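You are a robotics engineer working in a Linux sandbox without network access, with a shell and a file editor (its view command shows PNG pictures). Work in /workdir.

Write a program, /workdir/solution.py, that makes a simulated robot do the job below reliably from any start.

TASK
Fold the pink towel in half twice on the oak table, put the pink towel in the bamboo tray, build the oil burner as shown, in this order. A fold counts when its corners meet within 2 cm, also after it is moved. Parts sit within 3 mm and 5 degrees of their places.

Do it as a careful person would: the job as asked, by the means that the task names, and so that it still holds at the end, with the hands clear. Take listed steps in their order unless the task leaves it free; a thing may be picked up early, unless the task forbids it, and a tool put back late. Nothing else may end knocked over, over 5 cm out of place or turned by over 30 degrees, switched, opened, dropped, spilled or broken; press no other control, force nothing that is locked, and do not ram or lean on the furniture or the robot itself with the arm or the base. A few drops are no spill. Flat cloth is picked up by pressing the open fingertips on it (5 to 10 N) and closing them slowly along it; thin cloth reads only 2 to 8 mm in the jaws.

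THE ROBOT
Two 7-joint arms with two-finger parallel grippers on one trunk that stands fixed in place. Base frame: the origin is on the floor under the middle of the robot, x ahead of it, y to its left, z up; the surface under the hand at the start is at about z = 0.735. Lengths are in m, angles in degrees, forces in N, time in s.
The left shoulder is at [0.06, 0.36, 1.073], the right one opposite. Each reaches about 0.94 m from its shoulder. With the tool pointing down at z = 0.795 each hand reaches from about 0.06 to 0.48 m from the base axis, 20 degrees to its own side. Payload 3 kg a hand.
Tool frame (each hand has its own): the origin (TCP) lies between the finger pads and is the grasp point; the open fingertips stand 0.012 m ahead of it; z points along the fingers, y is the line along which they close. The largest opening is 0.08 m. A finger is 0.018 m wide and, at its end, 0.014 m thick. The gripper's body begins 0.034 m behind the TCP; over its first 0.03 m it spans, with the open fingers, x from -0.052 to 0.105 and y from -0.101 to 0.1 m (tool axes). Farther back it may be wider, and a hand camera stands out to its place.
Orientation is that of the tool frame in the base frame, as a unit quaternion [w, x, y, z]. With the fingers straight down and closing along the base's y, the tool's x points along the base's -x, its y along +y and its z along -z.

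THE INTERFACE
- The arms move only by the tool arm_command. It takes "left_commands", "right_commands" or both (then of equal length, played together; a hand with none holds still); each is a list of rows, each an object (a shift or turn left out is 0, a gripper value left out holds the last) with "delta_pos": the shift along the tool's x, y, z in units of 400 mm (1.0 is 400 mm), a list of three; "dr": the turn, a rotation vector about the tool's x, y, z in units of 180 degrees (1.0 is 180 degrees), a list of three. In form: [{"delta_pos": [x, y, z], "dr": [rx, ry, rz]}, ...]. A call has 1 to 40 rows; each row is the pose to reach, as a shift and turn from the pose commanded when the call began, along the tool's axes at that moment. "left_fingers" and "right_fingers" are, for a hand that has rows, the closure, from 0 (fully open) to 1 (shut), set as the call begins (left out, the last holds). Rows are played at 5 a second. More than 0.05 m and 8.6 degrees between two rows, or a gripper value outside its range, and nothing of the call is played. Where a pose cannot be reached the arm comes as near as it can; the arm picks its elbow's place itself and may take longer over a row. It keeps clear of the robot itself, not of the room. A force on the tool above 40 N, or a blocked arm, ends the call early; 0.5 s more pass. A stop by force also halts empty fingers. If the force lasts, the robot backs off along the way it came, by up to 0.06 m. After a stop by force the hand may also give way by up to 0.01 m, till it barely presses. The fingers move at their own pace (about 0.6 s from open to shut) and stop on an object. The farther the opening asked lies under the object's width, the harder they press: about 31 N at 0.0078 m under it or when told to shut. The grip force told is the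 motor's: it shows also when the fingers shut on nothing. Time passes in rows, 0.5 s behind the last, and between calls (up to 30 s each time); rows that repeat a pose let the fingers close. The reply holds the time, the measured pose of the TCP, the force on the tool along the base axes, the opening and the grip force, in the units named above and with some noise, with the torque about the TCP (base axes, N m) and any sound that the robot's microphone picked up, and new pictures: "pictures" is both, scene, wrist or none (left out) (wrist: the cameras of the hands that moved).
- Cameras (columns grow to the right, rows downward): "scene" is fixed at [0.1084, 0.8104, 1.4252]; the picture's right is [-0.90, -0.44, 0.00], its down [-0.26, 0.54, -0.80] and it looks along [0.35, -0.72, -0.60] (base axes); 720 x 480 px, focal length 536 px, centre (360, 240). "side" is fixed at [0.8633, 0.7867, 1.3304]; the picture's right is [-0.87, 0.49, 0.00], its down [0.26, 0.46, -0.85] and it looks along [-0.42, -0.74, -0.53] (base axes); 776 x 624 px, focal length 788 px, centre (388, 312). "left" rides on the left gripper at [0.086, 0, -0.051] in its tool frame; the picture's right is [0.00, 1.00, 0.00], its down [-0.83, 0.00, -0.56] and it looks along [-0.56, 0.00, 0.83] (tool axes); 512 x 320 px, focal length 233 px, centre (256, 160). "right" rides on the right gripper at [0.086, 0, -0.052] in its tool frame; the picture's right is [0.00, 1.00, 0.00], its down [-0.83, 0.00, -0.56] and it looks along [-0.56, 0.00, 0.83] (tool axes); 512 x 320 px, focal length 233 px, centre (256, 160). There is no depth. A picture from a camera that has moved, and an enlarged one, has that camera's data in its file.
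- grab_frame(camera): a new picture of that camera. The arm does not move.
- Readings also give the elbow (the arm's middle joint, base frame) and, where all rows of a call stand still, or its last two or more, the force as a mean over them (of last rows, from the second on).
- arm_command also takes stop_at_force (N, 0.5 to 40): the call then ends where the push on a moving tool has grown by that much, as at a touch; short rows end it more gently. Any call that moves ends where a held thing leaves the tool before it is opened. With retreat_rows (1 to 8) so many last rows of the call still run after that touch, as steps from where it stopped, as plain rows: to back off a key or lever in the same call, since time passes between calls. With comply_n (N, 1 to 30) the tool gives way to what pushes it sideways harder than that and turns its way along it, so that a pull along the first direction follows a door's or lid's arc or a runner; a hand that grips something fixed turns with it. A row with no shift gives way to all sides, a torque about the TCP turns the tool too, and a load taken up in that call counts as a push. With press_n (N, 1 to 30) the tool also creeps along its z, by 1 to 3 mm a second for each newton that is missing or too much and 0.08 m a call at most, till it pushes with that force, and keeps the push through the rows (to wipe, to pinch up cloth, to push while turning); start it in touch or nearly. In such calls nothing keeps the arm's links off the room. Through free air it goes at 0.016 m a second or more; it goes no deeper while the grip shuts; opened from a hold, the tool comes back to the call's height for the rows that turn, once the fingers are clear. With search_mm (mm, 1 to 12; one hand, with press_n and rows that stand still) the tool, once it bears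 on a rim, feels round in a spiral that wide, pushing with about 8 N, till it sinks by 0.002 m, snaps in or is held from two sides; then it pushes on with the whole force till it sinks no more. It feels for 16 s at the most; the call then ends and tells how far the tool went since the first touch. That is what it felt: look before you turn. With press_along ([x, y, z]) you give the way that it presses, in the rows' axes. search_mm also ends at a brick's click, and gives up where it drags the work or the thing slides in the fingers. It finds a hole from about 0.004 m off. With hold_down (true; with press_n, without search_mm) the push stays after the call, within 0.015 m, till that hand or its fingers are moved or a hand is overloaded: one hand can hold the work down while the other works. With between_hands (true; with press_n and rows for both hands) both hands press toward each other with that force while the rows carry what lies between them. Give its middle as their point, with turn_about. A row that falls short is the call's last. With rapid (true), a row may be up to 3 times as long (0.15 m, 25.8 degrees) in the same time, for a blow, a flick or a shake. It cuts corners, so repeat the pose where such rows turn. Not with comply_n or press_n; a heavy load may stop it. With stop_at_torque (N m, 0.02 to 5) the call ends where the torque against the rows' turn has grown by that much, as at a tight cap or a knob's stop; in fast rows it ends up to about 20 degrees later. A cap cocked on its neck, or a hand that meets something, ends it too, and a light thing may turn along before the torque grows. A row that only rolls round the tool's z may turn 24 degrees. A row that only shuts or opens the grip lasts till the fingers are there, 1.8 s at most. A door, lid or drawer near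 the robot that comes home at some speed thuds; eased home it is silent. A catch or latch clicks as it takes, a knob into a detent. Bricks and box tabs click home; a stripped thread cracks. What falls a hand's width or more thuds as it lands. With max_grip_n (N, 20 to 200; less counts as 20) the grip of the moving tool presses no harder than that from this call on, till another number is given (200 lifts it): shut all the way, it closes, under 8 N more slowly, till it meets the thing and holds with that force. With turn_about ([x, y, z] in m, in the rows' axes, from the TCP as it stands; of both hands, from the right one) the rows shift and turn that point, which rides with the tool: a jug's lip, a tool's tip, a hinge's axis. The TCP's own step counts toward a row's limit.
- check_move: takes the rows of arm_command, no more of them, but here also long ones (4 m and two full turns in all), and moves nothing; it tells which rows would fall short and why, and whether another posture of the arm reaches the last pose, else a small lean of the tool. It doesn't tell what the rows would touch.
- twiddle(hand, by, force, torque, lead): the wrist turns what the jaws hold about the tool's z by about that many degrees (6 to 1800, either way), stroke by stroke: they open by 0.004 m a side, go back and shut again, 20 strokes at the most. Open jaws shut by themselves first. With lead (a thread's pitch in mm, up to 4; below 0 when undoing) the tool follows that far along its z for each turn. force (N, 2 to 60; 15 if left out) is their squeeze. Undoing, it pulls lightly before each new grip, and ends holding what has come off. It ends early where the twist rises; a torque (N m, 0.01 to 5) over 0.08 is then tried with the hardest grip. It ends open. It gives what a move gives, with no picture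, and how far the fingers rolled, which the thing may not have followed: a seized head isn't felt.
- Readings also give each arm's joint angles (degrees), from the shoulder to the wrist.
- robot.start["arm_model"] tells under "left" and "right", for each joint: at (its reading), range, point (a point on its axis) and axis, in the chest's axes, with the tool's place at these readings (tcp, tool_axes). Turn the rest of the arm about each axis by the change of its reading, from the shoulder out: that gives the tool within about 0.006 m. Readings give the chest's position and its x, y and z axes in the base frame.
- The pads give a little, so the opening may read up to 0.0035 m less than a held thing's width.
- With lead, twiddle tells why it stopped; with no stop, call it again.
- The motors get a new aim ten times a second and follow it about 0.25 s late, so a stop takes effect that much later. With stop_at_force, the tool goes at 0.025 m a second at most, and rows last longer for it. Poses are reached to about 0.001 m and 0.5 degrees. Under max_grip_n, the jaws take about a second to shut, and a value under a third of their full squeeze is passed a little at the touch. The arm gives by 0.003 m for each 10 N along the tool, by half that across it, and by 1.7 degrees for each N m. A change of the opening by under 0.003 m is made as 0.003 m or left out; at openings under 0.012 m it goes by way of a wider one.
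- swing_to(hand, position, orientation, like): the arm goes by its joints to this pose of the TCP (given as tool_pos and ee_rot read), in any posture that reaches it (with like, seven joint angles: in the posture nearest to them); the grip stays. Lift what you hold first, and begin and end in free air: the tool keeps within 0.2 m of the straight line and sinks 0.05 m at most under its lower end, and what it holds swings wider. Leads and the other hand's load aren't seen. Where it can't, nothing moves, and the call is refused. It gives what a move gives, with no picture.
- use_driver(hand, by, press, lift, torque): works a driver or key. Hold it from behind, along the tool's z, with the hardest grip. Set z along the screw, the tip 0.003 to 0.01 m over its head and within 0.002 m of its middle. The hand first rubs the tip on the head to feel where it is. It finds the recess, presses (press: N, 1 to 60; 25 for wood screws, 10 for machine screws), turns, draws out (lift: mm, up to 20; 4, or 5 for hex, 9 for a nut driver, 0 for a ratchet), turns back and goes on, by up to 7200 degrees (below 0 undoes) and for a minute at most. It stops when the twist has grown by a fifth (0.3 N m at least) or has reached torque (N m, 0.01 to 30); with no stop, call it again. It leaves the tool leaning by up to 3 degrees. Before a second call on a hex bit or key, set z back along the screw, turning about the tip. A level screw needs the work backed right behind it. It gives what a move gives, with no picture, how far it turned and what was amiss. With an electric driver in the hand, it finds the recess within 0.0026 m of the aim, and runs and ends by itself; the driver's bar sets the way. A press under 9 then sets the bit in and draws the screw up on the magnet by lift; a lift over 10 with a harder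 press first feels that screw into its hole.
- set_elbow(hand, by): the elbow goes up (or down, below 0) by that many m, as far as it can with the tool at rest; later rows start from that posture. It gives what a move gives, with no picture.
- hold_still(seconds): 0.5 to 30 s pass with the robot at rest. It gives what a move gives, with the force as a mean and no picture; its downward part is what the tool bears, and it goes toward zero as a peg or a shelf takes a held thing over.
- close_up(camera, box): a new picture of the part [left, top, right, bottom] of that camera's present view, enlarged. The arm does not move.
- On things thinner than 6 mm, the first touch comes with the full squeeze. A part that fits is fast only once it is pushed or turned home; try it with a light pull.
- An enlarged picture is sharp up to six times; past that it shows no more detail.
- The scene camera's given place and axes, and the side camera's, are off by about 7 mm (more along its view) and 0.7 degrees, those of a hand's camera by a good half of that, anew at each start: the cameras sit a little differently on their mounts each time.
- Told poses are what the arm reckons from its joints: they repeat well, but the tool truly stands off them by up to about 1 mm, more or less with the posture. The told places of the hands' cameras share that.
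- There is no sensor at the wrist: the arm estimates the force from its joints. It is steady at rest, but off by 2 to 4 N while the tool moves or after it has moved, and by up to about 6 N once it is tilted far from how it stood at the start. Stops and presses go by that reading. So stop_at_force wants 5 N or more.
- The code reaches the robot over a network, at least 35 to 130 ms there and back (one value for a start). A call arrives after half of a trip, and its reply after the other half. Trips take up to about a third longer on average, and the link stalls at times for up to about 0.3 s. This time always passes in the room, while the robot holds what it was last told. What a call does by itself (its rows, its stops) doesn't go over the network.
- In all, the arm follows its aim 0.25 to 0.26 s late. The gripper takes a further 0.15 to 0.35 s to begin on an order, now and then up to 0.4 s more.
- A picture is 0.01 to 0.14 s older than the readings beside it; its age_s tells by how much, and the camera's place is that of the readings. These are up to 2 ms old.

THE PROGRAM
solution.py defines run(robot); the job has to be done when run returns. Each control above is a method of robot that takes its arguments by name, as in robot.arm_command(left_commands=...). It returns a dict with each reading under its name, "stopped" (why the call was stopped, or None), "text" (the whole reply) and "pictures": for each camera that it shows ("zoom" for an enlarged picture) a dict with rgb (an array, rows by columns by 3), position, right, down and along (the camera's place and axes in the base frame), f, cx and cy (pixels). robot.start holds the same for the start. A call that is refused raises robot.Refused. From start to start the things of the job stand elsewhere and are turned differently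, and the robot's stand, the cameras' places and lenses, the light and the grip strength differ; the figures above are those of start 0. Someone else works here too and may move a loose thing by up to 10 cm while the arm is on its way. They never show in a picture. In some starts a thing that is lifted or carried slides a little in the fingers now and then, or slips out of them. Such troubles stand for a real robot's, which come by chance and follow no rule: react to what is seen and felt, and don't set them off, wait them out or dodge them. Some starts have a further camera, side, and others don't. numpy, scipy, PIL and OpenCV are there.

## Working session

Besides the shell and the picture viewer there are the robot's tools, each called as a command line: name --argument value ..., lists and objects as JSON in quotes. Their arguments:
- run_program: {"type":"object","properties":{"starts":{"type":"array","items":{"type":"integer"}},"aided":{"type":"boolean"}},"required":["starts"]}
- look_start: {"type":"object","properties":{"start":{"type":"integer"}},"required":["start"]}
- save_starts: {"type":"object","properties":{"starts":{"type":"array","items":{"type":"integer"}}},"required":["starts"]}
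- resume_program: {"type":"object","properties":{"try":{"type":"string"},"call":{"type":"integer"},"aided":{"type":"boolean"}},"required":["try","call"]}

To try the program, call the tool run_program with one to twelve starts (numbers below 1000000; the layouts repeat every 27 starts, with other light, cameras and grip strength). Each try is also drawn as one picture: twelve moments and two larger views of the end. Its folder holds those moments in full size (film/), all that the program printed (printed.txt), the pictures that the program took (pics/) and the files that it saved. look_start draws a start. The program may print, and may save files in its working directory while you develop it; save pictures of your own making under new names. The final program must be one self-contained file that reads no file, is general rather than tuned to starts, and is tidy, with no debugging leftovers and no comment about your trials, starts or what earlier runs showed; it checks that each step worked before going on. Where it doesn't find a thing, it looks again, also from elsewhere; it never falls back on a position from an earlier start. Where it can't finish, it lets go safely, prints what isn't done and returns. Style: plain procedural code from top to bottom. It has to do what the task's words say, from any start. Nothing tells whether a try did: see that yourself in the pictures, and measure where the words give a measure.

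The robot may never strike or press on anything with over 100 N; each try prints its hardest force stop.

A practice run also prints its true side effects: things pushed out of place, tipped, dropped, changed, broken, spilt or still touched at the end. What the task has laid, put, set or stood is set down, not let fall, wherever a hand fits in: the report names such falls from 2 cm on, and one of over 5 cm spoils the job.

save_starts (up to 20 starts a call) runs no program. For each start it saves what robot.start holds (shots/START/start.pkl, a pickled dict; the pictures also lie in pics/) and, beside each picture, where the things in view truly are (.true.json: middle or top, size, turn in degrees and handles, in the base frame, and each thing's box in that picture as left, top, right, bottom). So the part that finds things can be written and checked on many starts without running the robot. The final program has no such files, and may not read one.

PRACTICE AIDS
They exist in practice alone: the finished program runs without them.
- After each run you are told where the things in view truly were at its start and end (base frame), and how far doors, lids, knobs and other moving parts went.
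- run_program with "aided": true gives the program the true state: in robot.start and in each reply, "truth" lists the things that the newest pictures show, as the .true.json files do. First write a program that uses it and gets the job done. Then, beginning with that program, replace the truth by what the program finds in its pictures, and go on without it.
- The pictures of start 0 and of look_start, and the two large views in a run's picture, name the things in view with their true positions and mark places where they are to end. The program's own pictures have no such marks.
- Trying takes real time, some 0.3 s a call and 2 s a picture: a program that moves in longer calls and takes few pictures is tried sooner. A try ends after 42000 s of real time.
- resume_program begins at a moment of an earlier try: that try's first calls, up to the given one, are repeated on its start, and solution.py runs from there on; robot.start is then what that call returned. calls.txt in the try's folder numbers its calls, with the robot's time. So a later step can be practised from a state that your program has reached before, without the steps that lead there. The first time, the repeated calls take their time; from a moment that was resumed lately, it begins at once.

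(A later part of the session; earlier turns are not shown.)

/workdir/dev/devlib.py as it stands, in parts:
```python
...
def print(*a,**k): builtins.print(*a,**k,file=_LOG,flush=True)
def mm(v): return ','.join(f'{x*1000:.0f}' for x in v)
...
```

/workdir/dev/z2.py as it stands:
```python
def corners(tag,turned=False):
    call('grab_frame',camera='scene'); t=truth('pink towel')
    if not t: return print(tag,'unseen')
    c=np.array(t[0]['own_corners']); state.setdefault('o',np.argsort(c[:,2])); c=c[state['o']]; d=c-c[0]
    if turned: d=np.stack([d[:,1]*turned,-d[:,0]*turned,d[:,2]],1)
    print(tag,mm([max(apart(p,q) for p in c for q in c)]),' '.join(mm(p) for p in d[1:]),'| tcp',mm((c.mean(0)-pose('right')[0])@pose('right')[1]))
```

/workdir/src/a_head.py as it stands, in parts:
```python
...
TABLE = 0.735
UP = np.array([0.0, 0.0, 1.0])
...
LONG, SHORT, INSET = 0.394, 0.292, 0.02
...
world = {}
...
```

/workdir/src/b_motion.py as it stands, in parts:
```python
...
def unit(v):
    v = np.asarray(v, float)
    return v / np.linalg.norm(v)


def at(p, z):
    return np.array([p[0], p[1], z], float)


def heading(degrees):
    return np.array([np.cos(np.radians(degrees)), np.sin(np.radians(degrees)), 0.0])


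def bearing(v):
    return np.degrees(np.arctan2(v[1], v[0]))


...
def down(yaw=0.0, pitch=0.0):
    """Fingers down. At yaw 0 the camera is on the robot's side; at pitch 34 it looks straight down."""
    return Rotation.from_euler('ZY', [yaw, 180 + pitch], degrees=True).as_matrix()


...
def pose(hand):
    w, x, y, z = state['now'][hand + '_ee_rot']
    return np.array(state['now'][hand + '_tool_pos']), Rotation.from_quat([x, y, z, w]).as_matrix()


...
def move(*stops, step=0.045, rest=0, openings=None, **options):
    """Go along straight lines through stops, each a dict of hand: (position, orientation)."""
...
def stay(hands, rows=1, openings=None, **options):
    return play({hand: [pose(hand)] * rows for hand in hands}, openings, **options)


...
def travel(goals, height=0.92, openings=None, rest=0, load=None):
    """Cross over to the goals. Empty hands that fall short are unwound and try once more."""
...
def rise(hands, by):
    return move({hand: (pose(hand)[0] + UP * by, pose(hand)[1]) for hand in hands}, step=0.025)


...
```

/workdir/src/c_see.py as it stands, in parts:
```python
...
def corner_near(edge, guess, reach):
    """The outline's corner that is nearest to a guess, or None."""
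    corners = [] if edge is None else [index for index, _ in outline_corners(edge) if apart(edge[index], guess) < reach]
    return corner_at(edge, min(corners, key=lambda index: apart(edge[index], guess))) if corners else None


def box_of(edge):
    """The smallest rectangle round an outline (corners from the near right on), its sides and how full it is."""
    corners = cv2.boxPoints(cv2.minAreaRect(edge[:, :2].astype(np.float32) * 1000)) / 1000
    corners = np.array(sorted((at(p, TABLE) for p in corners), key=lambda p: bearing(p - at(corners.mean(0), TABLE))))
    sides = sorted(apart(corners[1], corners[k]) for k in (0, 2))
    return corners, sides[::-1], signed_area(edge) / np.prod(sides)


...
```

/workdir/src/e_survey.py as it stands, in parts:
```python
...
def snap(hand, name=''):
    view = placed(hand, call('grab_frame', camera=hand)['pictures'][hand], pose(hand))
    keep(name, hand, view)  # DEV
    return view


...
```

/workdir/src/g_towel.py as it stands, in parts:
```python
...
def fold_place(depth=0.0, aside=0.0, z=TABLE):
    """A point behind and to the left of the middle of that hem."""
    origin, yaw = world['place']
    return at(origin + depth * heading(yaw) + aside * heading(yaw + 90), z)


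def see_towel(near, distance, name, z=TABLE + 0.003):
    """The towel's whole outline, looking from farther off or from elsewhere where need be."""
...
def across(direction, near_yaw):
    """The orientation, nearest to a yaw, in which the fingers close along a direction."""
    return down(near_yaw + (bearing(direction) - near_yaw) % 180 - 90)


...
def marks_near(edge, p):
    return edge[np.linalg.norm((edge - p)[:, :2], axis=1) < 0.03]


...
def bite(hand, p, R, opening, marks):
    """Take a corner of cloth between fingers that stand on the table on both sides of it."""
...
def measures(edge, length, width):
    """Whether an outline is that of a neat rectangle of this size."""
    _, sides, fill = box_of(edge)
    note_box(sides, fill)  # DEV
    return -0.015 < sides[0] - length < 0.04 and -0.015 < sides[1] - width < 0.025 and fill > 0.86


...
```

```bash
cd /workdir && cat src/c_see.py src/h_main.py dev/z3.py dev/z2.py dev/full.sh dev/res.py dev/hooks.py
```

```text
# ---------------------------------------------------------------- cameras

def project(view, points):
    d = np.asarray(points, float) - view['position']
    depth = np.maximum(d @ view['along'], 1e-3)
    return np.stack([view['cx'] + view['f'] * (d @ view['right']) / depth,
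                     view['cy'] + view['f'] * (d @ view['down']) / depth], -1)


def rays(view, pixels):
    pixels = np.asarray(pixels, float)
    return (view['along'] + (pixels[..., :1] - view['cx']) / view['f'] * view['right']
            + (pixels[..., 1:] - view['cy']) / view['f'] * view['down'])


def locate(view, pixels, z):
    """Where the rays through these pixels meet the level z."""
    ray = rays(view, pixels)
    return view['position'] + ray * (z - view['position'][2]) / np.minimum(ray[..., 2:], -1e-3)


def sample(image, pixels):
    """The image's values at pixels (any shape by 2); NaN outside it."""
    flat = np.asarray(pixels, np.float32).reshape(-1, 2) - 0.5
    count = len(flat)
    grid = np.pad(flat, ((0, -count % 512), (0, 0))).reshape(-1, 512, 2)
    values = cv2.remap(image, grid, None, cv2.INTER_LINEAR, borderValue=(np.nan,) * 4)
    return values.reshape(-1, *image.shape[2:])[:count].reshape(*np.shape(pixels)[:-1], *image.shape[2:])


def fill_hull(mask, view, points):
    cv2.fillConvexPoly(mask, cv2.convexHull(project(view, points).round().astype(np.int32)), 1)


def finger_mask(view):
    """The pixels that the fingers hide."""
    p, R = view['tool']
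    mask = np.zeros(view['rgb'].shape[:2], np.uint8)
    for side in (-1, 1):
        corners = [(x * wide, side * (view['gap'] / 2 + y), z) for z, wide, thick in ((0.013, 0.0105, 0.0155), (-0.04, 0.014, 0.03))
                   for x in (-1, 1) for y in (-0.0015, thick)]
        fill_hull(mask, view, p + np.array(corners) @ R.T)
    return mask > 0


def on_table(points, margin=0.0):
    depth, across = points[..., 0] - world['front'], points[..., 1] - world['middle']
    return (depth > margin) & (depth < 0.68 - margin) & (np.abs(across) < 0.6 - margin)


def pixel_grid(view):
    rows, columns = view['rgb'].shape[:2]
    return np.stack(np.meshgrid(np.arange(columns) + 0.5, np.arange(rows) + 0.5), -1)


# ---------------------------------------------------------------- seeing the towel

def pinkness(view):
    r, g, b = cv2.split(cv2.GaussianBlur(view['rgb'].astype(np.float32), (0, 0), 0.8))
    return (r - g - 1.3 * np.abs(g - b)) / (r + 30)


def towel_mask(view):
    pink = pinkness(view)
    pink[~on_table(locate(view, pixel_grid(view), TABLE), -0.05)] = -1
    core = ndimage.binary_opening(pink > 0.13, iterations=2)
    loose = ndimage.binary_opening(pink > 0.03)
    labels, count = ndimage.label(loose)
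    if not core.any():
        return core
    loose = ndimage.binary_fill_holes(labels == 1 + np.argmax(ndimage.sum(core, labels, range(1, count + 1))))
    level = ndimage.maximum_filter(ndimage.median_filter(pink, 3), 7) / 2 - 0.04
    return loose & (ndimage.binary_erosion(loose, iterations=3) | (pink > level))


def towel_outline(view, z=TABLE + 0.003):
    """The towel's outline, counter-clockwise in steps of 2 mm, or None; also whether all of it is in view."""
    mask = towel_mask(view)
    if mask.sum() < 300:
        return None, False
    hidden = finger_mask(view)
    hidden[[0, -1]] = hidden[:, [0, -1]] = True
    whole = not (ndimage.binary_dilation(mask, iterations=2) & hidden).any()
    fine = cv2.resize(cv2.GaussianBlur(mask.astype(np.float32), (0, 0), 0.7), None, fx=3, fy=3) > 0.45
    contour = max(cv2.findContours(fine.astype(np.uint8), cv2.RETR_EXTERNAL, cv2.CHAIN_APPROX_NONE)[0], key=len)
    points = locate(view, (contour[:, 0] + 0.5) / 3, z)
    points = ndimage.uniform_filter1d(points, 7, axis=0, mode='wrap')
    if signed_area(points) < 0:
        points = points[::-1]
    run = np.r_[0, np.cumsum(np.linalg.norm(np.diff(points, axis=0), axis=1))]
    steps = np.arange(0, run[-1], 0.002)
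    return np.stack([np.interp(steps, run, points[:, k]) for k in range(3)], 1), whole


def signed_area(points):
    x, y = points[:, 0], points[:, 1]
    return float(x @ np.roll(y, -1) - y @ np.roll(x, -1)) / 2


def outline_corners(edge):
    """Convex corners of an outline as (index, how much like a corner of flat cloth it is)."""
    def turn(reach):
        a, b = edge - np.roll(edge, reach, 0), np.roll(edge, -reach, 0) - edge
        return np.degrees(np.arctan2(a[:, 0] * b[:, 1] - a[:, 1] * b[:, 0], (a * b).sum(1)))

    near, far = turn(5), turn(16)
    peaks = np.nonzero((near + far == ndimage.maximum_filter1d(near + far, 31, mode='wrap')) & (far > 40))[0]
    return [(i, min(near[i], far[i], 80) / 80 - max(0, abs(near[i] - far[i]) - 12) / 80 - max(0, far[i] - 110) / 60) for i in peaks]


def corner_at(edge, index):
    """The tip of a corner, where its two sides meet, and the directions of the next side and the one before."""
    sides = [edge[(index + way * np.arange(3, 18)) % len(edge)] for way in (1, -1)]
    ahead, behind = (unit(side[8:].mean(0) - side[:7].mean(0)) for side in sides)
    middles = [side.mean(0) for side in sides]
    run = np.linalg.lstsq(np.stack([ahead, -behind], 1), middles[1] - middles[0], rcond=None)[0][0]
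    tip = middles[0] + run * ahead
    return (tip if apart(tip, edge[index]) < 0.008 else edge[index]), ahead, behind


def corner_near(edge, guess, reach):
    """The outline's corner that is nearest to a guess, or None."""
    corners = [] if edge is None else [index for index, _ in outline_corners(edge) if apart(edge[index], guess) < reach]
    return corner_at(edge, min(corners, key=lambda index: apart(edge[index], guess))) if corners else None


def box_of(edge):
    """The smallest rectangle round an outline (corners from the near right on), its sides and how full it is."""
    corners = cv2.boxPoints(cv2.minAreaRect(edge[:, :2].astype(np.float32) * 1000)) / 1000
    corners = np.array(sorted((at(p, TABLE) for p in corners), key=lambda p: bearing(p - at(corners.mean(0), TABLE))))
    sides = sorted(apart(corners[1], corners[k]) for k in (0, 2))
    return corners, sides[::-1], signed_area(edge) / np.prod(sides)


def hem_pairs(edge):
    """Pairs of corners that may end one hem, the likeliest first, as (score, first index, second index)."""
    corners, pairs = outline_corners(edge), []
    for i, first in corners:
        for j, second in corners:
            run = np.roll(edge, -i, 0)[:(j - i) % len(edge) + 1]
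            length = apart(edge[i], edge[j])
            if 0.15 < length < 0.42:
                bulge = np.abs(np.cross(run - edge[i], unit(edge[j] - edge[i]))[:, 2]).max()
                detour = len(run) * 0.002 / length - 1
                across = abs(edge[i, 1] - edge[j, 1])
                pairs.append((first + second + 2 * length + 4 * across - 12 * bulge - 2 * detour, i, j))
    return sorted(pairs, reverse=True)


def run(robot):
    state.update(robot=robot, now=robot.start)
    try:
        survey()
        choose_place()
        find_parts()
        heap = see_towel(fold_place(0.15), 0.38, 'heap')
        world['heap'] = np.concatenate([heap[::3] + UP * z for z in (0.005, 0.025)])
        make_room()
        del world['heap']
        fold_towel()
        build_burner()
    except Trouble as trouble:
        print('Not done:', trouble)
    park(*HANDS)
def job():
    hand, (centre, _) = 'right', world['bamboo']; corners('before')
    edge = see_towel(fold_place(0.05, -0.07), 0.27, 'packet', TABLE + 0.012)
    travel({'left':(at(centre+(0.16,0.36,0),0.9),down(-110,-22))},1.0,{'left':.08})
    tip, ahead, behind = corner_near(edge, box_of(edge)[0][0], 0.05)
    inward = unit(ahead + behind)
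    p, R = at(tip + 0.031 * inward, 0.748), across(np.cross(inward, UP), bearing(inward))
    bite('right', p, R, 0.08, marks_near(edge, tip)); snap('left','top'); p=pose(hand)[0]
    move({hand: (at(p, 0.785), R)}, step=0.01); snap('left','top')
    P=p+0.135*inward; b=bearing(inward)
    for a in (22,45): move({hand: (at(P-0.135*heading(b+a), 0.785), down(b+a))}, step=0.012); snap('left','top')
    way = ((-0.04, 0.08, 0.815, 100), (-0.03, 0.045, 0.815, 107), (-0.02, 0.01, 0.815, 115), (0.015, -0.045, 0.8, 135), (0.075, -0.058, 0.785, 145))
    for x, y, z, yaw in way: move({hand: (at(centre + (x, y, 0), z), down(yaw))}, step=0.012); snap('left','top')
    p,R=pose(hand); move({hand:(at(p,0.76),R)},step=0.008)
    stay([hand], 1, {hand: 0.08}); rise([hand], 0.08); snap('left','top'); corners('after',1)
def corners(tag,turned=False):
    call('grab_frame',camera='scene'); t=truth('pink towel')
    if not t: return print(tag,'unseen')
    c=np.array(t[0]['own_corners']); state.setdefault('o',np.argsort(c[:,2])); c=c[state['o']]; d=c-c[0]
    if turned: d=np.stack([d[:,1]*turned,-d[:,0]*turned,d[:,2]],1)
    print(tag,mm([max(apart(p,q) for p in c for q in c)]),' '.join(mm(p) for p in d[1:]),'| tcp',mm((c.mean(0)-pose('right')[0])@pose('right')[1]))
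#!/bin/bash
cd /workdir; dev/mk.sh src/[b-h]_*.py dev/layouts.py dev/hooks.py "$@"
# res.py RUN NAME [index] extra.py : build solution.py that resumes with the world of that picture
import sys,subprocess; sys.path.insert(0,'/workdir/dev')
from pk import load
import numpy as np,pickle,glob,os
W={}
for r in sorted(glob.glob('/workdir/runs/'+sys.argv[1])):
    V=[v for v in load(r) if v['name']==sys.argv[2]]
    if not V: continue
    v=V[int(sys.argv[3])]
    W[round(v['now']['t'],1)]=v['lay']; print(os.path.basename(r),'call',v['lay']['call'],'t',v['now']['t'])
open('/workdir/tmp/res_w.py','w').write('WORLDS=pickle.loads(%r)\n'%pickle.dumps(W)+'''
def _run(robot):
    state.update(robot=robot,now=robot.start,calls=0)
    L=WORLDS[min(WORLDS,key=lambda t:abs(t-robot.start['t']))]; world.update(L['world']); state['lay']={'n':L['n']}
    for h in HANDS:
        state[h+' mount']=fit_mount(call('grab_frame',camera=h)['pictures'][h],gap(h))[0]
    job()
''')
subprocess.run(['/workdir/dev/full.sh','tmp/res_w.py',*sys.argv[4:]])
PICS=[]
def keep(name,hand,view):
    r=state.get('last',{}); v=dict(view,hand=hand); v['png']=cv2.imencode('.png',v.pop('rgb'))[1].tobytes()
    PICS.append((name,v,r.get('truth'),{k:x for k,x in state['now'].items() if k not in('pictures','truth','text','arm_model')},dict(state.get('lay',{}),call=state.get('calls'),world={k:x for k,x in copy.deepcopy(world).items() if k!='heap'})))
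    if name in('spread','strip','packet','tray','half','top'):
        t=truth('pink towel')
        if t:
            c=np.array(t[0]['own_corners']); state['c']=c
            if name=='strip':
                l=np.argsort(-c[:,1]); d=[c[a]-c[b] if c[a,2]>c[b,2] else c[b]-c[a] for a,b in((0,3),(1,2))]
                if c[0,1]<c[1,1]: d=d[::-1]
                print(f"@{state['calls']} STRIP top-bottom L {mm(d[0])} R {mm(d[1])}")
            elif name in('packet','tray'):
                o=c[np.argsort(c[:,2])]; print(f"@{state['calls']} {name.upper()} spread {mm([max(apart(p,q) for p in c for q in c)])} :",' '.join(mm(p-o[0]) for p in o[1:]),'| centre-tray',mm((t[0]['centre']-world['bamboo'][0])[:2]))
            elif name=='spread': print(f"@{state['calls']} t={state['now']['t']} spread: open {t[0]['lies_open']}",' '.join(mm(rel(p)) for p in c))
def dump(): pickle.dump(PICS,open('pics.pkl','wb'))
def truth(name=None): return [x for x in state.get('last',{}).get('truth') or [] if name in (None,x['name'])]
_call=call
def call(name,**a):
    state['calls']=state.get('calls',0)+1; r=_call(name,**a)
    if r.get('pictures'): state['last']=r
    return r
def lay(name): return [t for t in LAYOUTS[state['lay']['n']] if t['name']==name]
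def guess_layout(T):
    return min(LAYOUTS,key=lambda s:sum(min([apart(t.get('centre',t.get('top')),u.get('centre',u.get('top'))) for u in LAYOUTS[s] if u['name']==t['name']] or [0]) for t in T))
def note_survey(*sc):
    o=f'survey {np.round(sc,2)}'
    if 'lay' in state:
        b=lay('bamboo tray')[0]; b=np.array(b.get('top') or b['centre']); o+=f" layout {state['lay']['n']} table {mm([world['front']-b[0]+.2,world['middle']-b[1]-.345])} bamboo {mm((world['bamboo'][0]-b)[:2])}"
        for t in lay('oil burner leaflet'): o+=f" leaflet {mm((world['leaflet'][0]-t['centre']+.0965*heading(t['yaw']+90))[:2])}"
    print(o)
def note_parts(sc): print(f"@{state['calls']} parts",np.round(sc,2))
def near_true(kind,p):
    c=[t for t in truth() if KIND.get(t['name'])==kind]
    return min(c,key=lambda t:apart(t['centre'],p)) if c else None
def note_fit(tag,kind,foot,score,seat=None):
    t=near_true(kind,foot); e=apart(foot,t['centre']) if t else 0
    if seat is not None:
        B=truth('burner base'); o=''
        if t and B: o=f" true: tilt {t['tilt']} foot {t['foot_top_z'][0]} r {mm([apart(t['centre'],B[0]['centre'])])}"
        print(f"  {kind} seat off {mm1([apart(foot,seat)])} q {score:.2f}"+o)
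    elif score<.5 or e>.0025: print(f"  {tag} {kind} q {score:.2f} err {mm1([e])}",t and t['tilt'])
def note_plan(part,plan): print(f"@{state['calls']} {part['kind']} {plan[0][0]} yaws {yaw_of(plan[0],plan[1]):.0f},{yaw_of(plan[0],plan[2]):.0f} pitch {np.degrees(np.arcsin(plan[1][2,0])):.0f}",end=' ')
def note_depth(hand,p): print('dz',mm1([pose(hand)[0][2]-p[2]]),end=' ')
def note_base(c,yaw,score):
    B=truth('burner base'); print(f"[base {score:.2f} {mm1([apart(c,B[0]['centre'])]) if B else ''}]",end='')
def note_grip(tag,h): print(f"  @{state['calls']} taut {mm([apart(pose('left')[0],pose('right')[0])])} gaps {mm1([gap(h) for h in HANDS])}" if tag=='taut' else f"@{state['calls']} {tag} gap {mm1([gap(h)])} z {mm(pose(h)[0][2:])}")
def note_shift(h,s,m): print(f"  {h[0]} shift {mm(s[:2])} ({mm1([np.median(m)])})",end=' ')
def note_hem(score,a,b,flat,qa,qb,grasps): print(f"  hem {score:.2f} {mm(rel(a))} {mm(rel(b))} len {mm([apart(a,b)])} q {qa:.2f} {qb:.2f} {''.join('P' if f else 'B' for f in flat)}")
def note_half(cs):
    c=state.get('c'); print('  half',[None if k is None else mm(rel(k[0]))+('' if c is None else ' err '+mm((k[0]-min(c,key=lambda p:np.linalg.norm(p-k[0])))[:2])) for k in cs])
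def note_box(sides,fill): print(f'  box {mm(sides)} fill {fill:.2f}')
def note_spot(d,r): print(f'  spot D {mm([d])} room {mm([r])}',end='')
def note_top(s,c): print('  top',s and mm((s[0]-c)[:2]),'rim gap',mm([c[1]-world['bamboo'][0][1]-.115]))
def note_joints(t,h,over=0):
    j=state['now'][h+'_joint angles']
    if abs(j[4])>=over: print(f"  {t} {h[0]} {np.round(j).astype(int).tolist()}",end='\n' if 'to' in t else ' ')
def rel(p): o,y=world['place']; return [(np.array(p)-o)@heading(y),(np.array(p)-o)@heading(y+90)]
_run=run
def run(robot):
    if robot.start.get('truth'): state['lay']={'n':guess_layout(robot.start['truth'])}
    try: _run(robot)
    except Exception: print(traceback.format_exc())
    finally: print('END t',state['now']['t'],'calls',state.get('calls')); dump()
```

```bash
cd /workdir && cat src/e_survey.py src/f_parts.py
```

```text
# ---------------------------------------------------------------- looking

def placed(hand, picture, tool):
    return dict(mounted(picture, tool, state[hand + ' mount']), gap=gap(hand))


def snap(hand, name=''):
    view = placed(hand, call('grab_frame', camera=hand)['pictures'][hand], pose(hand))
    keep(name, hand, view)  # DEV
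    return view


def look_at(hand, target, distance, name='', yaws=(0, -30, 30, -60, 60, -90, 90)):
    """Take a picture from above, with the target clear of the fingers."""
    park(OTHER[hand])
    points, stands = obstacles(), []
    for yaw in yaws:
        for pitch in (21, 30, 10, 40, 0, -10, -20):
            R = down(yaw, pitch)
            p = target - R @ (distance * unit([-0.365, 0, 0.931]) + CAMERA)
            stands.append((strain(hand, p, R) + max(0, 0.02 - clearance(p, R, 0.08, points)), len(stands), p, R))
    travel({hand: min(stands)[2:]}, 0.9, rest=1)
    return snap(hand, name)


def survey():
    """Calibrate the hands' cameras and find the table, the leaflet and the bamboo tray."""
    shots = [(hand, state['now']['pictures'][hand], pose(hand)) for hand in HANDS]
    for enough, stands in ((0.7, ((0.62, 0.3, 30), (0.52, 0.25, 5), (0.42, 0.33, 30))),
                           (0.4, ((0.48, 0.42, 35), (0.55, 0.18, 20), (0.68, 0.22, 0)))):
        for x, y, pitch in stands:
            travel({hand: (np.array([x, y * SIDE[hand], 1.12]), down(0, pitch)) for hand in HANDS}, 1.05, rest=2)
            shots += [(hand, call('grab_frame', camera=hand)['pictures'][hand], pose(hand)) for hand in HANDS]
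        for hand in HANDS:
            state[hand + ' mount'] = np.median([fit_mount(picture, gap(hand))[0] for by, picture, _ in shots if by == hand], 0)
        views = [placed(*shot) for shot in shots]
        for (hand, _, _), view in zip(shots, views): keep('survey', hand, view)  # DEV
        world.clear()
        edge, _, table = find_shape(views, (1, 0, 0), TABLE, table_edges)
        world.update(front=edge[0], middle=edge[1])
        foot, yaw, leaflet = find_shape(views, (-0.7, 0, 1), TABLE, leaflet_edge, np.arange(-24, 25, 1.5))
        world['leaflet'] = foot, yaw
        centre, yaw, bamboo = find_shape(views, (0.3, 0.4, 0.3), TABLE + 0.02, bamboo_edges, np.arange(-9, 10, 3))
        world['bamboo'] = centre, yaw
        note_survey(table, leaflet, bamboo)  # DEV
        if table > 0.4 and leaflet > enough and bamboo > 0.3:
            return
    raise Trouble('the table, the leaflet or the bamboo tray was not found')


def level_at(p):
    """The height of what a loose part stands on."""
    return TABLE + 0.004 * (inside(p, *world['tray'], 0.27, 0.22) > 0)


def amber_map(views):
    """How much of a bottle's amber glass is seen above each place on the table."""
    maps = []
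    for view in views:
        r, g, b = cv2.split(cv2.GaussianBlur(view['rgb'].astype(np.float32), (0, 0), 0.6))
        amber = np.clip(np.minimum(6 * (r - 1.45 * g), 12 * (g - 1.1 * b)) / (r + 20), 0, 1)
        amber *= on_table(locate(view, pixel_grid(view), TABLE), -0.008) & ~ndimage.binary_dilation(towel_mask(view), iterations=4)
        amber[hidden_mask(view)] = np.nan
        maps += [ndimage.maximum_filter(ndimage.gaussian_filter(sample(amber, project(view, table_map(z))), 1.5, truncate=2), 5)
                 for z in (0.745, 0.758, 0.772)]
    return seen_mean(np.array(maps))


def likeliest_part(views, kind, taken):
    """The likeliest place of a kind of part, away from those taken, and its score."""
    shape, grid = PARTS[kind], table_map(TABLE)
    if kind == 'bottle':
        hints = amber_map(views)
    else:
        rim = circle(ORIGIN, shape['radius'])
        hints = match(from_above(views, shape['colour'], TABLE + 0.002 + shape['height']), lambda yaw: rim)[0]
    hints[~on_table(grid) | (inside(grid, *world['bamboo'], 0.284, 0.23) > -0.015)] = 0
    fits = [(grid[0, 0], 0)]
    for _ in range(5):
        cell = np.unravel_index(np.argmax(hints), hints.shape)
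        guess = at(grid[cell], level_at(grid[cell]))
        fits += [(foot, score * np.sqrt(max(hints[cell], 0))) for foot, score in (fit_part(view, kind, guess, 0.012) for view in views)
                 if all(apart(foot, part['foot']) > PARTS[part['kind']]['radius'] + 0.01 for part in taken)]
        hints[np.linalg.norm(grid - grid[cell], axis=2) < 0.03] = 0
    return max(fits, key=lambda fit: fit[1])


def move_base(centre, yaw):
    """Note a new place of the base; the parts that are built in go with it."""
    before, was = world.get('base', (centre, yaw))
    turn = (yaw - was + 90) % 180 - 90
    for part in world['parts']:
        if part['built']:
            part['foot'] = centre + Rotation.from_euler('z', turn, degrees=True).apply(part['foot'] - before)
    world['base'] = centre, was + turn


def find_parts():
    """Find the parts tray, the base and all the parts that are not yet built in."""
    built = [part for part in world.get('parts', []) if part['built']]
    missing = sorted(ORDER[len(built):], key=lambda kind: -PARTS[kind]['radius'])
    park('right')
    views = []
    for stands in (((0.2, 0.42), (0.32, 0.42), (0.32, 0.15), (0.2, 0.15)), ((0.1, 0.0), (0.38, 0.0), (0.38, 0.3), (0.1, 0.3))):
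        world['parts'] = list(built)
        for depth, across in stands:
            p = np.array([np.clip(world['front'] + depth, 0.42, 0.66), world['middle'] + across, 1.04])
            travel({'left': (p, down(0, 30))}, 1.04, {'left': 0.08}, rest=2)
            views.append(snap('left', 'parts'))
        *world['tray'], tray = find_shape(views, (-1, 0, 0.5), TABLE + 0.009, tray_edges, np.arange(-90, 90, 2))
        centre, yaw, base = find_shape(views, TEAL, TABLE + 0.018, lambda yaw: base_edges(ORIGIN, yaw), np.arange(-90, 90, 3))
        move_base(centre, yaw)
        scores = [tray, base]
        for kind in missing:
            foot, score = likeliest_part(views, kind, world['parts'])
            world['parts'].append(dict(kind=kind, foot=foot, built=False))
            scores.append(score)
        note_parts(scores)  # DEV
        if min(scores) > 0.3:
            return
    raise Trouble('not all parts of the oil burner were found')


# ---------------------------------------------------------------- handling the burner's parts

def grip_point(kind, foot, R):
    """Where the hand holds an upright part; a tilted hand holds it higher, to keep its fingertips clear."""
    shape = PARTS[kind]
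    return foot + UP * (shape['height'] - shape['depth'] + 0.012 * (abs(R[2, 2]) - 1) + 0.009 * abs(R[2, 0]))


def jaws(kind, play_room):
    return min(0.08, 2 * (PARTS[kind]['held'] + play_room))


def best_yaw(hand, kind, foot, pitch, opening, points):
    """The orientation with the most room round a part, as (merit, orientation); the merit is below 0 if there is none."""
    options = [(-1, None)]
    for yaw in SIDE[hand] * np.arange(-220, 101, 10):
        R = down(yaw, pitch)
        p = grip_point(kind, foot, R)
        if max(strain(hand, p + UP * z, R) for z in (0, 0.06, 0.12)) < 0.005:
            room = min(clearance(p + UP * z, R, opening, points) for z in (0, 0.03, 0.06))
            options.append((-1 if room < 0.003 else 0.01 + min(room, 0.015) - abs(yaw + 40 * SIDE[hand]) * 2e-5 - abs(pitch) * 1e-4, R))
    return max(options, key=lambda option: option[0])


def plan_carry(part, goal):
    """A hand and its orientations for picking a part up and for setting it down at the goal, or None."""
    kind, points = part['kind'], obstacles(part)
    for hand in HANDS:
        plans = []
        for pitch in (0, 10, -10, 20, -20, 30, -30, 40):
            pick = best_yaw(hand, kind, part['foot'], pitch, jaws(kind, 0.012), points)
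            put = best_yaw(hand, kind, goal, pitch, jaws(kind, 0.006), points)
            if min(pick[0], put[0]) > 0:
                plans.append((pick[0] + put[0], pick[1], put[1]))
        if plans:
            return hand, *max(plans, key=lambda plan: plan[0])[1:]
    return None


def holds(hand, kind):
    return abs(gap(hand) - 2 * PARTS[kind]['held'] + 0.0015) < 0.004


def pick_up(part, hand, R):
    """Look closely at a part and grip it. False if it is not where it was."""
    kind = part['kind']
    park(OTHER[hand])
    travel({hand: (grip_point(kind, part['foot'], R) + UP * 0.06, R)}, 0.9, {hand: jaws(kind, 0.012)}, rest=1)
    foot, score = fit_part(snap(hand, 'pre ' + kind), kind, part['foot'], 0.014)
    note_fit('pre', kind, foot, score)  # DEV
    if score < 0.42:
        return False
    part['foot'], p = foot, grip_point(kind, foot, R)
    if move({hand: (p + UP * 0.035, R)}) and move({hand: (p, R)}, step=0.005, stop_at_force=8):
        foot, score = fit_part(snap(hand, 'at ' + kind), kind, foot, 0.002)
        note_fit('at', kind, foot, score)  # DEV
        if score > 0.35 and apart(foot, p) < 0.004:
            stay([hand], 1, {hand: 0}, max_grip_n=20)
            if holds(hand, kind):
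                return True
            stay([hand], 1, {hand: jaws(kind, 0.012)})
    rise([hand], 0.06)
    return False


def set_down(part, hand, R, foot, seated):
    """Lower the held part till it bears, feel for its seat if it stands high, and let go."""
    p = grip_point(part['kind'], foot, R)
    if move({hand: (p + UP * 0.015, R)}, step=0.01, rest=1):
        move({hand: (p - UP * 0.004, R)}, step=0.0015, stop_at_force=5)
    note_depth(hand, p)  # DEV
    if seated and pose(hand)[0][2] > p[2] + 0.003 and holds(hand, part['kind']):
        stay([hand], 3, press_n=6, search_mm=5, press_along=(R.T @ -UP).tolist())
        note_depth(hand, p)  # DEV
    part['foot'] = at(pose(hand)[0], foot[2])
    stay([hand], 1, {hand: jaws(part['kind'], 0.006)})
    rise([hand], 0.05)


def carry(part, goal, seated=False):
    """Take a part to the place goal(). False if there is no way to; after a mishap the parts are found anew."""
    plan = plan_carry(part, goal())
    if plan is None:
        return False
    hand, pick, put = plan
    kind = part['kind']
    note_plan(part, plan)  # DEV
    if pick_up(part, hand, pick):
        over = grip_point(kind, goal(), put) + UP * 0.03
        if travel({hand: (over, put)}, pose(hand)[0][2] + 0.025, rest=1, load=part) and holds(hand, kind):
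            if not seated or find_seat(part, hand, put, goal):
                set_down(part, hand, put, goal(), seated)
                return True
        let_go(hand)
    find_parts()
    return True


def let_go(hand):
    """Open a hand, after lowering what it holds till it bears."""
    if 0.012 < gap(hand) < 0.07 and state['now'][hand + '_grip_force'] > 8:
        p, R = pose(hand)
        move({hand: (at(p, TABLE + 0.015), R)}, step=0.003, stop_at_force=6)
    stay([hand], 1, {hand: min(0.08, gap(hand) + 0.02)})
    rise([hand], 0.05)


def free_spots(part, beyond):
    """Places left of y = beyond where a part can wait, the nearest first."""
    radius, points = PARTS[part['kind']]['radius'], obstacles(part)
    points = points[points[:, 2] < 0.83]
    others = [other['foot'] for other in world['parts'] if other is not part]
    spots = [np.array([world['front'] + depth, world['middle'] + across, 0.0])
             for depth in np.arange(0.08, 0.5, 0.02) for across in np.arange(0.0, 0.55, 0.02)]
    spots = [at(p, level_at(p)) for p in spots
             if p[1] > beyond and strain('left', at(p, 0.83), down(-40)) == 0
             and np.linalg.norm((points - p)[:, :2], axis=1).min() > radius + 0.014
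             and inside(p, *world['base'], 0.17, 0.08) < -radius - 0.04 and all(apart(p, foot) > 0.085 for foot in others)]
    return sorted(spots, key=lambda p: apart(p, part['foot']))


def set_aside(part, beyond):
    if not any(carry(part, lambda: spot) for spot in free_spots(part, beyond)[:40:3]):
        raise Trouble('the ' + part['kind'] + ' cannot be moved')


def make_room():
    """Move the parts that stand where the towel and the hands that fold it have to go."""
    def limit(part):
        shape = PARTS[part['kind']]
        return fold_place()[1] + LONG / 2 + shape['radius'] + (0.115 if shape['height'] > 0.03 else 0.04)

    for _ in range(12):
        in_the_way = [part for part in world['parts'] if part['foot'][1] < limit(part)
                      and part['foot'][0] - PARTS[part['kind']]['radius'] < fold_place()[0] + 0.33]
        if not in_the_way:
            return
        part = max(in_the_way, key=lambda part: part['foot'][1])
        set_aside(part, limit(part) + 0.01)
    raise Trouble('no room could be made for the towel')


# ---------------------------------------------------------------- building the burner

def seat_for(kind):
    """Where the foot of the next part of this kind belongs."""
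    centre, yaw = world['base']
    if kind != 'bottle':
        return centre + UP * (0.0545 if kind == 'dish' else -0.006)
    taken = sum(part['built'] and part['kind'] == 'bottle' for part in world['parts'])
    return centre + (-0.06 if taken else 0.06) * heading(yaw) - UP * 0.006


def fit_base(view, part=None):
    """Refine the base's place from a picture, leaving out what the parts hide. True if it is seen there."""
    view = dict(view, **{'in the way': [(other['kind'], other['foot']) for other in world['parts'] if other['built'] or other is part]})
    centre, yaw, score = fit_shape(view, base_edges, world['base'][0], 0.012, world['base'][1] + np.arange(-6, 7, 3))
    note_base(centre, yaw, score)  # DEV
    if score > 0.5:
        move_base(centre, yaw)
    return score > 0.25


def inspect_base(hand, part=None):
    """Look at the base from its long side, searching for it if it has moved. Returns the picture."""
    for _ in range(3):
        centre, yaw = world['base']
        yaws = sorted((yaw + 90 + turn for turn in (-360, -180, 0, 180)), key=lambda yaw: abs(yaw + 40 * SIDE[hand]))[:2]
        view = look_at(hand, centre, 0.2, 'base', [yaw + turn for turn in (0, 30, -30) for yaw in yaws])
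        if fit_base(view, part):
            return view
        views = [view, look_at(hand, centre, 0.36, 'base')]
        move_base(*find_shape(views, TEAL, centre[2], lambda yaw: base_edges(ORIGIN, yaw), np.arange(-90, 90, 3))[:2])
    raise Trouble('the base of the oil burner was not found')


def find_seat(part, hand, R, goal):
    """With a part held over its seat, check the base's place once more and follow it. False if the part is lost."""
    kind = part['kind']
    part['foot'] = pose(hand)[0] - grip_point(kind, ORIGIN, R)
    if fit_base(snap(hand, 'over ' + kind), part):
        return True
    inspect_base(hand)
    return travel({hand: (grip_point(kind, goal(), R) + UP * 0.03, R)}, 0.85, rest=1, load=part) and holds(hand, kind)


def sits(view, part, seat):
    foot, score = fit_part(view, part['kind'], seat, 0.012)
    note_fit('seated', part['kind'], foot, score, seat)  # DEV
    return score > 0.35 and apart(foot, seat) < 0.0025


def build_in(kind):
    """Put one part of this kind in its place on the base and see that it sits."""
    for _ in range(6):
        part = min((part for part in world['parts'] if part['kind'] == kind and not part['built']),
                   key=lambda part: apart(part['foot'], seat_for(kind)))
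        if not carry(part, lambda: seat_for(kind), seated=True):
            set_aside(part, -1)
        view = inspect_base('left', part)
        if any(part is other for other in world['parts']) and sits(view, part, seat_for(kind)):
            part.update(foot=seat_for(kind), built=True)
            return
    raise Trouble('the ' + kind + ' does not sit in its place')


def build_burner():
    find_parts()
    inspect_base('left')
    for kind in ORDER:
        build_in(kind)
```

```bash
cd /workdir && cat src/d_fit.py; cat dev/pk.py dev/off.py dev/devlib.py dev/sum.sh dev/lg.sh dev/mk.sh dev/nob.py
```

```text
# ---------------------------------------------------------------- fitting shapes to edges

def channel(view, weights):
    """A mix of the colours, smoothed a little."""
    return cv2.GaussianBlur(view['rgb'].astype(np.float32) @ np.array(weights, np.float32), (0, 0), 0.6)


def circle(centre, radius, count=40):
    """Points of a level circle and its direction at each; a radius under 0 makes it a hole."""
    out = ring((0, 0, 0), 1, count)
    return centre + abs(radius) * out, np.sign(radius) * np.cross(UP, out)


def line(a, b, count=12):
    return np.linspace(a, b, count), np.tile(unit(np.subtract(b, a)), (count, 1))


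def joined(*curves):
    return tuple(np.concatenate(part) for part in zip(*curves))


def rounded(centre, yaw, length, width, radius):
    """The outline of a level rectangle with round corners."""
    corners, curves = rectangle(centre, yaw, length - 2 * radius, width - 2 * radius), []
    for k in range(4):
        out = np.array([heading(yaw + 90 * k + angle) for angle in np.linspace(0, 90, 2 + int(radius / 0.004))])
        a, b = corners[k], corners[(k + 1) % 4]
        curves += [(a + radius * out, np.cross(UP, out)),
                   line(a + radius * out[-1], b + radius * out[-1], int(apart(a, b) / 0.007))]
    return joined(*curves)


def cylinder(foot, radius, low, high, eye):
    """What is seen of an upright cylinder: the near arc of its foot, its two sides and its top."""
    toward = bearing(eye - foot)
    half = np.degrees(np.arccos(min(radius / max(apart(eye, foot), 1e-6), 0.99)))
    near = np.array([heading(toward + angle) for angle in np.linspace(-half, half, 14)])
    arc, count = foot + UP * low + radius * near, 2 + int((high - low) / 0.004)
    return [(arc, np.cross(UP, near)), *(line(p, p + UP * (high - low), count) for p in arc[[0, -1]]),
            circle(foot + UP * high, radius)]


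def tones(view):
    """The picture on a log scale, with NaN where the fingers or parts in the way hide it."""
    image = np.log(cv2.GaussianBlur(view['rgb'].astype(np.float32), (0, 0), 0.6) + 25)
    if 'gap' in view:
        hidden = finger_mask(view).astype(np.uint8)
        for kind, foot in view.get('in the way', []):
            ends = [ring(foot + UP * z, PARTS[kind]['radius'] + 0.003) for z in (0.006, PARTS[kind]['height'])]
            fill_hull(hidden, view, np.concatenate(ends))
        image[hidden > 0] = np.nan
    return image


def edge_score(view, image, edges, span, shifts=ORIGIN):
    """How well the picture's edges follow the curves (0 to 1), for each shift of them."""
    points, along = edges
    tangent = project(view, points + 1e-4 * along) - project(view, points)
    tangent *= span / np.linalg.norm(tangent, axis=1, keepdims=True)
    pixels = project(view, points + shifts)
    across, beside = (np.linalg.norm(sample(image, pixels - d) - sample(image, pixels + d), axis=-1)
                      for d in (tangent[:, ::-1] * (1, -1), tangent))
    fit = (across - beside) / np.sqrt(across ** 2 + beside ** 2 + 0.15 ** 2)
    return np.nansum(fit, -1) / np.sqrt(len(points) * np.maximum(np.isfinite(fit).sum(-1), 1))


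def shift_grid(reach, rise=0.0):
    steps, levels = np.arange(-reach, reach + 1e-5, 0.001), np.arange(-rise, rise + 1e-5, 0.001)
    return np.stack(np.meshgrid(steps, steps, levels), -1).reshape(-1, 1, 3)


def climb(score, start, steps):
    """The parameters near start with the best score, and that score."""
    best = optimize.minimize(lambda x: -score(start + x * steps), np.zeros(len(steps)), method='Nelder-Mead', options=dict(
        initial_simplex=np.vstack([np.zeros(len(steps)), np.eye(len(steps))]), xatol=0.03, fatol=1e-3))
    return start + best.x * steps, -best.fun


def fit_shape(view, shape, place, reach, yaws=(0,)):
    """Fit shape(place, yaw) to a picture, within reach of a place. Returns the place, the yaw and the score."""
    image, shifts = tones(view), shift_grid(reach)
    scores = np.array([edge_score(view, image, shape(place, yaw), 1.5, shifts) for yaw in yaws])
    turn, shift = np.unravel_index(np.argmax(scores), scores.shape)
    best, score = climb(lambda x: edge_score(view, image, shape(at(x, place[2]), x[2]), 0.8),
                        at(place + shifts[shift, 0], yaws[turn]), np.array([0.0007, 0.0007, 0.7]))
    return at(best, place[2]), best[2], score


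def part_edges(kind, foot, eye):
    if kind == 'tealight':
        return circle(foot + UP * 0.016, 0.019)
    if kind == 'dish':
        return joined(*cylinder(foot, 0.0288, 0.0075, 0.021, eye))
    if kind == 'chimney':
        return joined(*cylinder(foot, 0.029, 0, 0.068, eye), circle(foot + UP * 0.068, 0.0248))
    return joined(*cylinder(foot, 0.0122, 0.0005, 0.033, eye)[:3], *cylinder(foot, 0.0094, 0.045, 0.0603, eye)[1:])


def fit_part(view, kind, foot, reach):
    foot, _, score = fit_shape(view, lambda place, yaw: part_edges(kind, place, view['position']), foot, reach)
    return foot, score


def base_edges(centre, yaw):
    return joined(rounded(centre, yaw, 0.17, 0.0796, 0.0375), circle(centre, -0.0297),
                  *(circle(centre + side * 0.06 * heading(yaw), -0.0132, 24) for side in (-1, 1)))


def pad_edges(opening):
    """The outlines of the two dark finger pads in the tool frame."""
    edges = np.array([[(9, 1, 9.4), (9, 6, 9.4)], [(9, 9.2, 7.4), (9, 8.6, -4.1)], [(7, 8.6, -5.1), (-7, 8.6, -5.1)],
                      [(-9, 6, -5.1), (-9, 1, -5.1)], [(0, -3.7, 0.5), (2, -3.7, 3)]]) / 1000 + (0, opening / 2, 0)
    return joined(*(line(b, a, 8) for a, b in edges), *(line(a, b, 8) for a, b in edges * (1, -1, 1)))


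def mounted(picture, tool, mount):
    """The picture of a hand's camera, placed by the tool's pose and the camera's mount (x, y, z, roll)."""
    p, R = tool
    along = unit([-0.5623, 0, 0.8269])
    right = Rotation.from_rotvec(along * mount[3]).apply([0, 1, 0])
    return dict(picture, tool=tool, position=p + R @ mount[:3], along=R @ along, right=R @ right, down=R @ np.cross(along, right))


def fit_mount(picture, opening):
    """Where the camera sits on its hand, from the place of the finger pads in its picture, and the fit's score."""
    image, edges, tool = tones(picture), pad_edges(opening), (ORIGIN, np.eye(3))
    shifts = shift_grid(0.014, 0.014)
    scores = edge_score(mounted(picture, tool, np.r_[CAMERA, 0]), image, edges, 1.5, shifts)
    return climb(lambda mount: edge_score(mounted(picture, tool, mount), image, edges, 0.8),
                 np.r_[CAMERA - shifts[np.argmax(scores), 0], 0], np.array([0.0005, 0.0005, 0.0005, 0.005]))


# ---------------------------------------------------------------- searching the table

def table_map(z):
    x, y = np.meshgrid(np.arange(0.1, 1.2, CELL), np.arange(-0.8, 0.8, CELL), indexing='ij')
    return np.stack([x, y, np.full_like(x, z)], -1)


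def hidden_mask(view):
    """The pixels that show the fingers or the leaflet."""
    mask = finger_mask(view).astype(np.uint8)
    if 'leaflet' in world:
        sheet = leaflet_points(0.01)
        sheet = sheet[(sheet - view['position']) @ view['along'] > 0.02]
        if len(sheet):
            fill_hull(mask, view, sheet)
    return mask > 0


def from_above(views, weights, z):
    """A colour mix of each view as a map of the level z; NaN where the view shows nothing of it."""
    grid = table_map(z)
    return np.array([sample(np.where(hidden_mask(view), np.nan, channel(view, weights)), project(view, grid)) for view in views])


def seen_mean(maps):
    return np.nansum(maps, 0) / np.maximum(np.isfinite(maps).sum(0), 1)


def match(maps, shape, yaws=(0,)):
    """For each place on the map, how well the maps fall across the outline shape(yaw), and the best yaw."""
    slopes = np.array([np.gradient(cv2.GaussianBlur(level, (5, 5), 0.9)) for level in maps])
    slopes = seen_mean(slopes / np.sqrt((slopes ** 2).sum(1, keepdims=True) + 3 ** 2)).astype(np.float32)
    scores = []
    for yaw in yaws:
        points, along = shape(yaw)
        cells = np.round(points[:, :2] / CELL).astype(int)
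        half = np.abs(cells).max(0)
        kernel = np.zeros((*(2 * half + 1), 2), np.float32)
        np.add.at(kernel, tuple((cells + half).T), np.cross(UP, along)[:, :2] / len(points))
        scores.append(sum(cv2.filter2D(slopes[k], -1, kernel[..., k], borderType=cv2.BORDER_CONSTANT) for k in (0, 1)))
    return np.max(scores, 0), np.array(yaws, float)[np.argmax(scores, 0)]


def find_shape(views, weights, z, shape, yaws=(0,)):
    """The place, yaw and score of the best match of a level outline."""
    score, yaw = match(from_above(views, weights, z), shape, yaws)
    grid = table_map(z)
    if 'front' in world:
        score[~on_table(grid)] = -1
    best = np.unravel_index(np.argmax(score), score.shape)
    return grid[best], yaw[best], score[best]


def table_edges(yaw):
    """The table's front edge and the near halves of its sides, round the middle of the front edge."""
    a, b, c, d = np.array([(0.4, 0.61, 0), (-0.01, 0.61, 0), (-0.01, -0.61, 0), (0.4, -0.61, 0)])
    return joined(line(a, b, 40), line(b, c, 80), line(c, d, 40))


def leaflet_edge(yaw):
    return line(0.21 * heading(yaw + 90), -0.21 * heading(yaw + 90), 60)


def tray_edges(yaw):
    return rounded(ORIGIN, yaw, 0.27, 0.22, 0.012)


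def bamboo_edges(yaw):
    inner, along = rounded(ORIGIN, yaw, 0.268, 0.214, 0.01)
    return joined(rounded(ORIGIN, yaw, 0.284, 0.23, 0.015), (inner, -along))
import pickle,glob,cv2,numpy as np,sys
sys.path.insert(0,'/workdir/dev')
from mont import mont
def load(run):
    out=[]
    for n,v,t,now,lay in pickle.load(open(run+'/pics.pkl','rb')):
        v=dict(v); v['rgb']=cv2.imdecode(np.frombuffer(v.pop('png'),np.uint8),1); v.update(name=n,truth=t,now=now,lay=lay,run=run); out.append(v)
    return out
if __name__=='__main__':
    # pk.py glob cols width names(comma) [from to]
    V=[v for r in sorted(glob.glob('/workdir/runs/'+sys.argv[1])) for v in load(r) if any(v['name'].startswith(k) for k in sys.argv[4].split(','))]
    if len(sys.argv)>5: V=V[int(sys.argv[5]):int(sys.argv[6])]
    mont([v['rgb'][:,:,::-1].copy() for v in V],'/workdir/tmp/a.png',int(sys.argv[2]),int(sys.argv[3]),labels=[v['run'].split('start')[1]+' '+v['name'] for v in V]); print(len(V))
# offline access to the solution's parts
import sys,glob; sys.path.insert(0,'/workdir/dev')
from pk import load
from mont import mont
from layouts import LAYOUTS
for f in sorted(glob.glob('/workdir/src/[a-e]_*.py')): exec(compile(open(f).read(),f,'exec'))
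def mm(v): return ','.join(f'{x*1000:.0f}' for x in v)
def mm1(v): return ','.join(f'{x*1000:.1f}' for x in v)
KIND={'unlit tealight':'tealight','burner chimney':'chimney','oil dish':'dish','geranium oil bottle':'bottle'}
def prep(v):
    h=v['hand']; state['now']=v['now']
    if 'tool' not in v: v['tool']=pose(h); v['gap']=gap(h)
    for k in('position','right','down','along'): v[k]=np.array(v[k],float)
    L=LAYOUTS[v['lay']['n']]; b=[t for t in L if t['name']=='bamboo tray'][0]; b=np.array(b.get('top') or b['centre'])
    world.update(bamboo=(at(b,.755),0),front=b[0]-.2,middle=b[1]+.345); return v
def views(pat,*names):
    for r in sorted(glob.glob('/workdir/runs/'+pat)):
        try: V=load(r)
        except FileNotFoundError: continue
        for v in V:
            if not names or v['name'].startswith(names): yield prep(v)
def bgr(v): return v['rgb'][:,:,::-1].copy()
def draw(im,v,P,col=(255,0,0),closed=True):
    cv2.polylines(im,[((project(v,P)-.5)*16).round().astype(np.int32)],closed,col,1,cv2.LINE_AA,4)
def label(im,v,P,s,col=(255,0,0)):
    u,w=project(v,P); cv2.circle(im,(int(u),int(w)),3,col,1); cv2.putText(im,s,(int(u)+4,int(w)),0,.4,col)
def tag(v): return v['run'].split('/')[-1].replace('_start','/')+' '+v['name']

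def true_of(v,name):
    return [t for t in LAYOUTS[v['lay']['n']] if t['name']==name]
_M={}
def calibrated(V):
    out=[]
    for v in V:
        k=(v['run'],v['hand'])
        if k not in _M:
            m,q=fit_mount({k:x for k,x in v.items() if k!='gap'},v['gap']); _M[k]=m
            if q<.4: print('weak mount',k,q)
        out.append(mounted(v,v['tool'],_M[k]))
    return out
import builtins, pickle, time, copy, traceback, warnings
_LOG=open('log.txt','w')
def print(*a,**k): builtins.print(*a,**k,file=_LOG,flush=True)
def mm(v): return ','.join(f'{x*1000:.0f}' for x in v)
def mm1(v): return ','.join(f'{x*1000:.1f}' for x in v)
def extra(r): return ' '.join(l for l in r['text'].split('\n') if not l.startswith(('left_','right_','chest','t:','left joints','right joints','head pan','stops so far')))
def log_reply(r,options={}):
    import re
    e=re.sub(r'stops so far: \d+, the hardest at \d+ N','',extra(r)).strip().replace('; the commanded pose is now the measured one','').replace(' (the readings are from after the stop)','')
    if e and not ('stop_at_force' in options and 'limit' not in e and 'left the tool' not in e and 'reach' not in e): print(f"  [@{state.get('calls')} {e[:250]}]")
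KIND={'unlit tealight':'tealight','burner chimney':'chimney','oil dish':'dish','geranium oil bottle':'bottle'}
#!/bin/bash
# sum.sh nruns : compact towel log
cd /workdir; for d in $(ls -d runs/* | tail -${1:-1}); do echo "== $d"; grep -v "^survey\|parts \[" $d/log.txt | sed 's/; the commanded pose.*//; s/stopped in row//; s/out of reach, approached as far as the arm can/UNREACHED/; s/ (1 is at the shoulder)//; s/@[0-9]* [a-z]* [lr] yaws [-0-9,]* pitch [-0-9]* dz [-0-9.]* //g; s/ shift / /; s/  */ /g' | awk '{k=$0; sub(/@[0-9]+/,"",k); if(k!=p) print; p=k}' | cut -c1-${2:-150} | head -${3:-40}; done
#!/bin/bash
# lg.sh runs width maxlines
cd /workdir; for d in $(ls -d runs/* | tail -${1:-1}); do echo $d; cat $d/log.txt | sed 's/; the commanded pose.*//; s/stopped in row//; s/out of reach, approached as far as the arm can/UNREACHED/' | cut -c1-${2:-190} | head -${3:-45}; done
#!/bin/bash
cd /workdir; cat src/a_head.py dev/devlib.py "$@" > solution.py; python3 -c "import ast;ast.parse(open('/workdir/solution.py').read())"
def build_burner(): pass
```

```bash
cd /workdir && cat > dev/z4.py <<'E'
def job():
    hand, (centre, _) = 'right', world['bamboo']; corners('before')
    edge = see_towel(fold_place(0.05, -0.07), 0.27, 'packet', TABLE + 0.012)
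    travel({'left':(at(centre+(0.16,0.36,0),0.9),down(-110,-22))},1.0,{'left':.08})
    tip, ahead, behind = corner_near(edge, box_of(edge)[0][0], 0.05)
    inward = unit(ahead + behind)
    p, R = at(tip + 0.031 * inward, 0.748), across(np.cross(inward, UP), bearing(inward))
    bite('right', p, R, 0.08, marks_near(edge, tip)); p=pose(hand)[0]; print('bite at',mm(p-centre))
    move({hand: (at(p, LIFT), R)}, step=0.01)
    P=p+0.135*inward; b=bearing(inward)
    move(*({hand: (at(P-0.135*heading(b+a), LIFT), down(b+a))} for a in TURNS), step=0.012); snap('left','top'); print('pivot at',mm(pose(hand)[0]-centre))
    for x, y, z, yaw in WAY: move({hand: (at(centre + (x, y, 0), z), down(yaw))}, step=0.012); snap('left','top')
    p,R=pose(hand); move({hand:(at(p,0.76),R)},step=0.008)
    stay([hand], 1, {hand: 0.08}); rise([hand], 0.08); corners('after',1)
    measures(see_towel(world['bamboo'][0], 0.3, 'tray', TABLE + 0.017), LONG / 2, SHORT / 2)
E
cat > tmp/v.py <<'E'
LIFT=0.782; TURNS=(15,30,45,60)
WAY=((-0.01,0.08,0.785,110),(0.0,0.035,0.785,115),(0.015,-0.01,0.785,125),(0.04,-0.045,0.785,135),(0.075,-0.058,0.78,145))
E
python3 dev/res.py '030_*' packet 0 dev/z2.py dev/z4.py tmp/v.py
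```

```text
030_start14 call 285 t 543.6
030_start2 call 130 t 248.6
030_start5 call 124 t 229.8
030_start8 call 159 t 307.6
```

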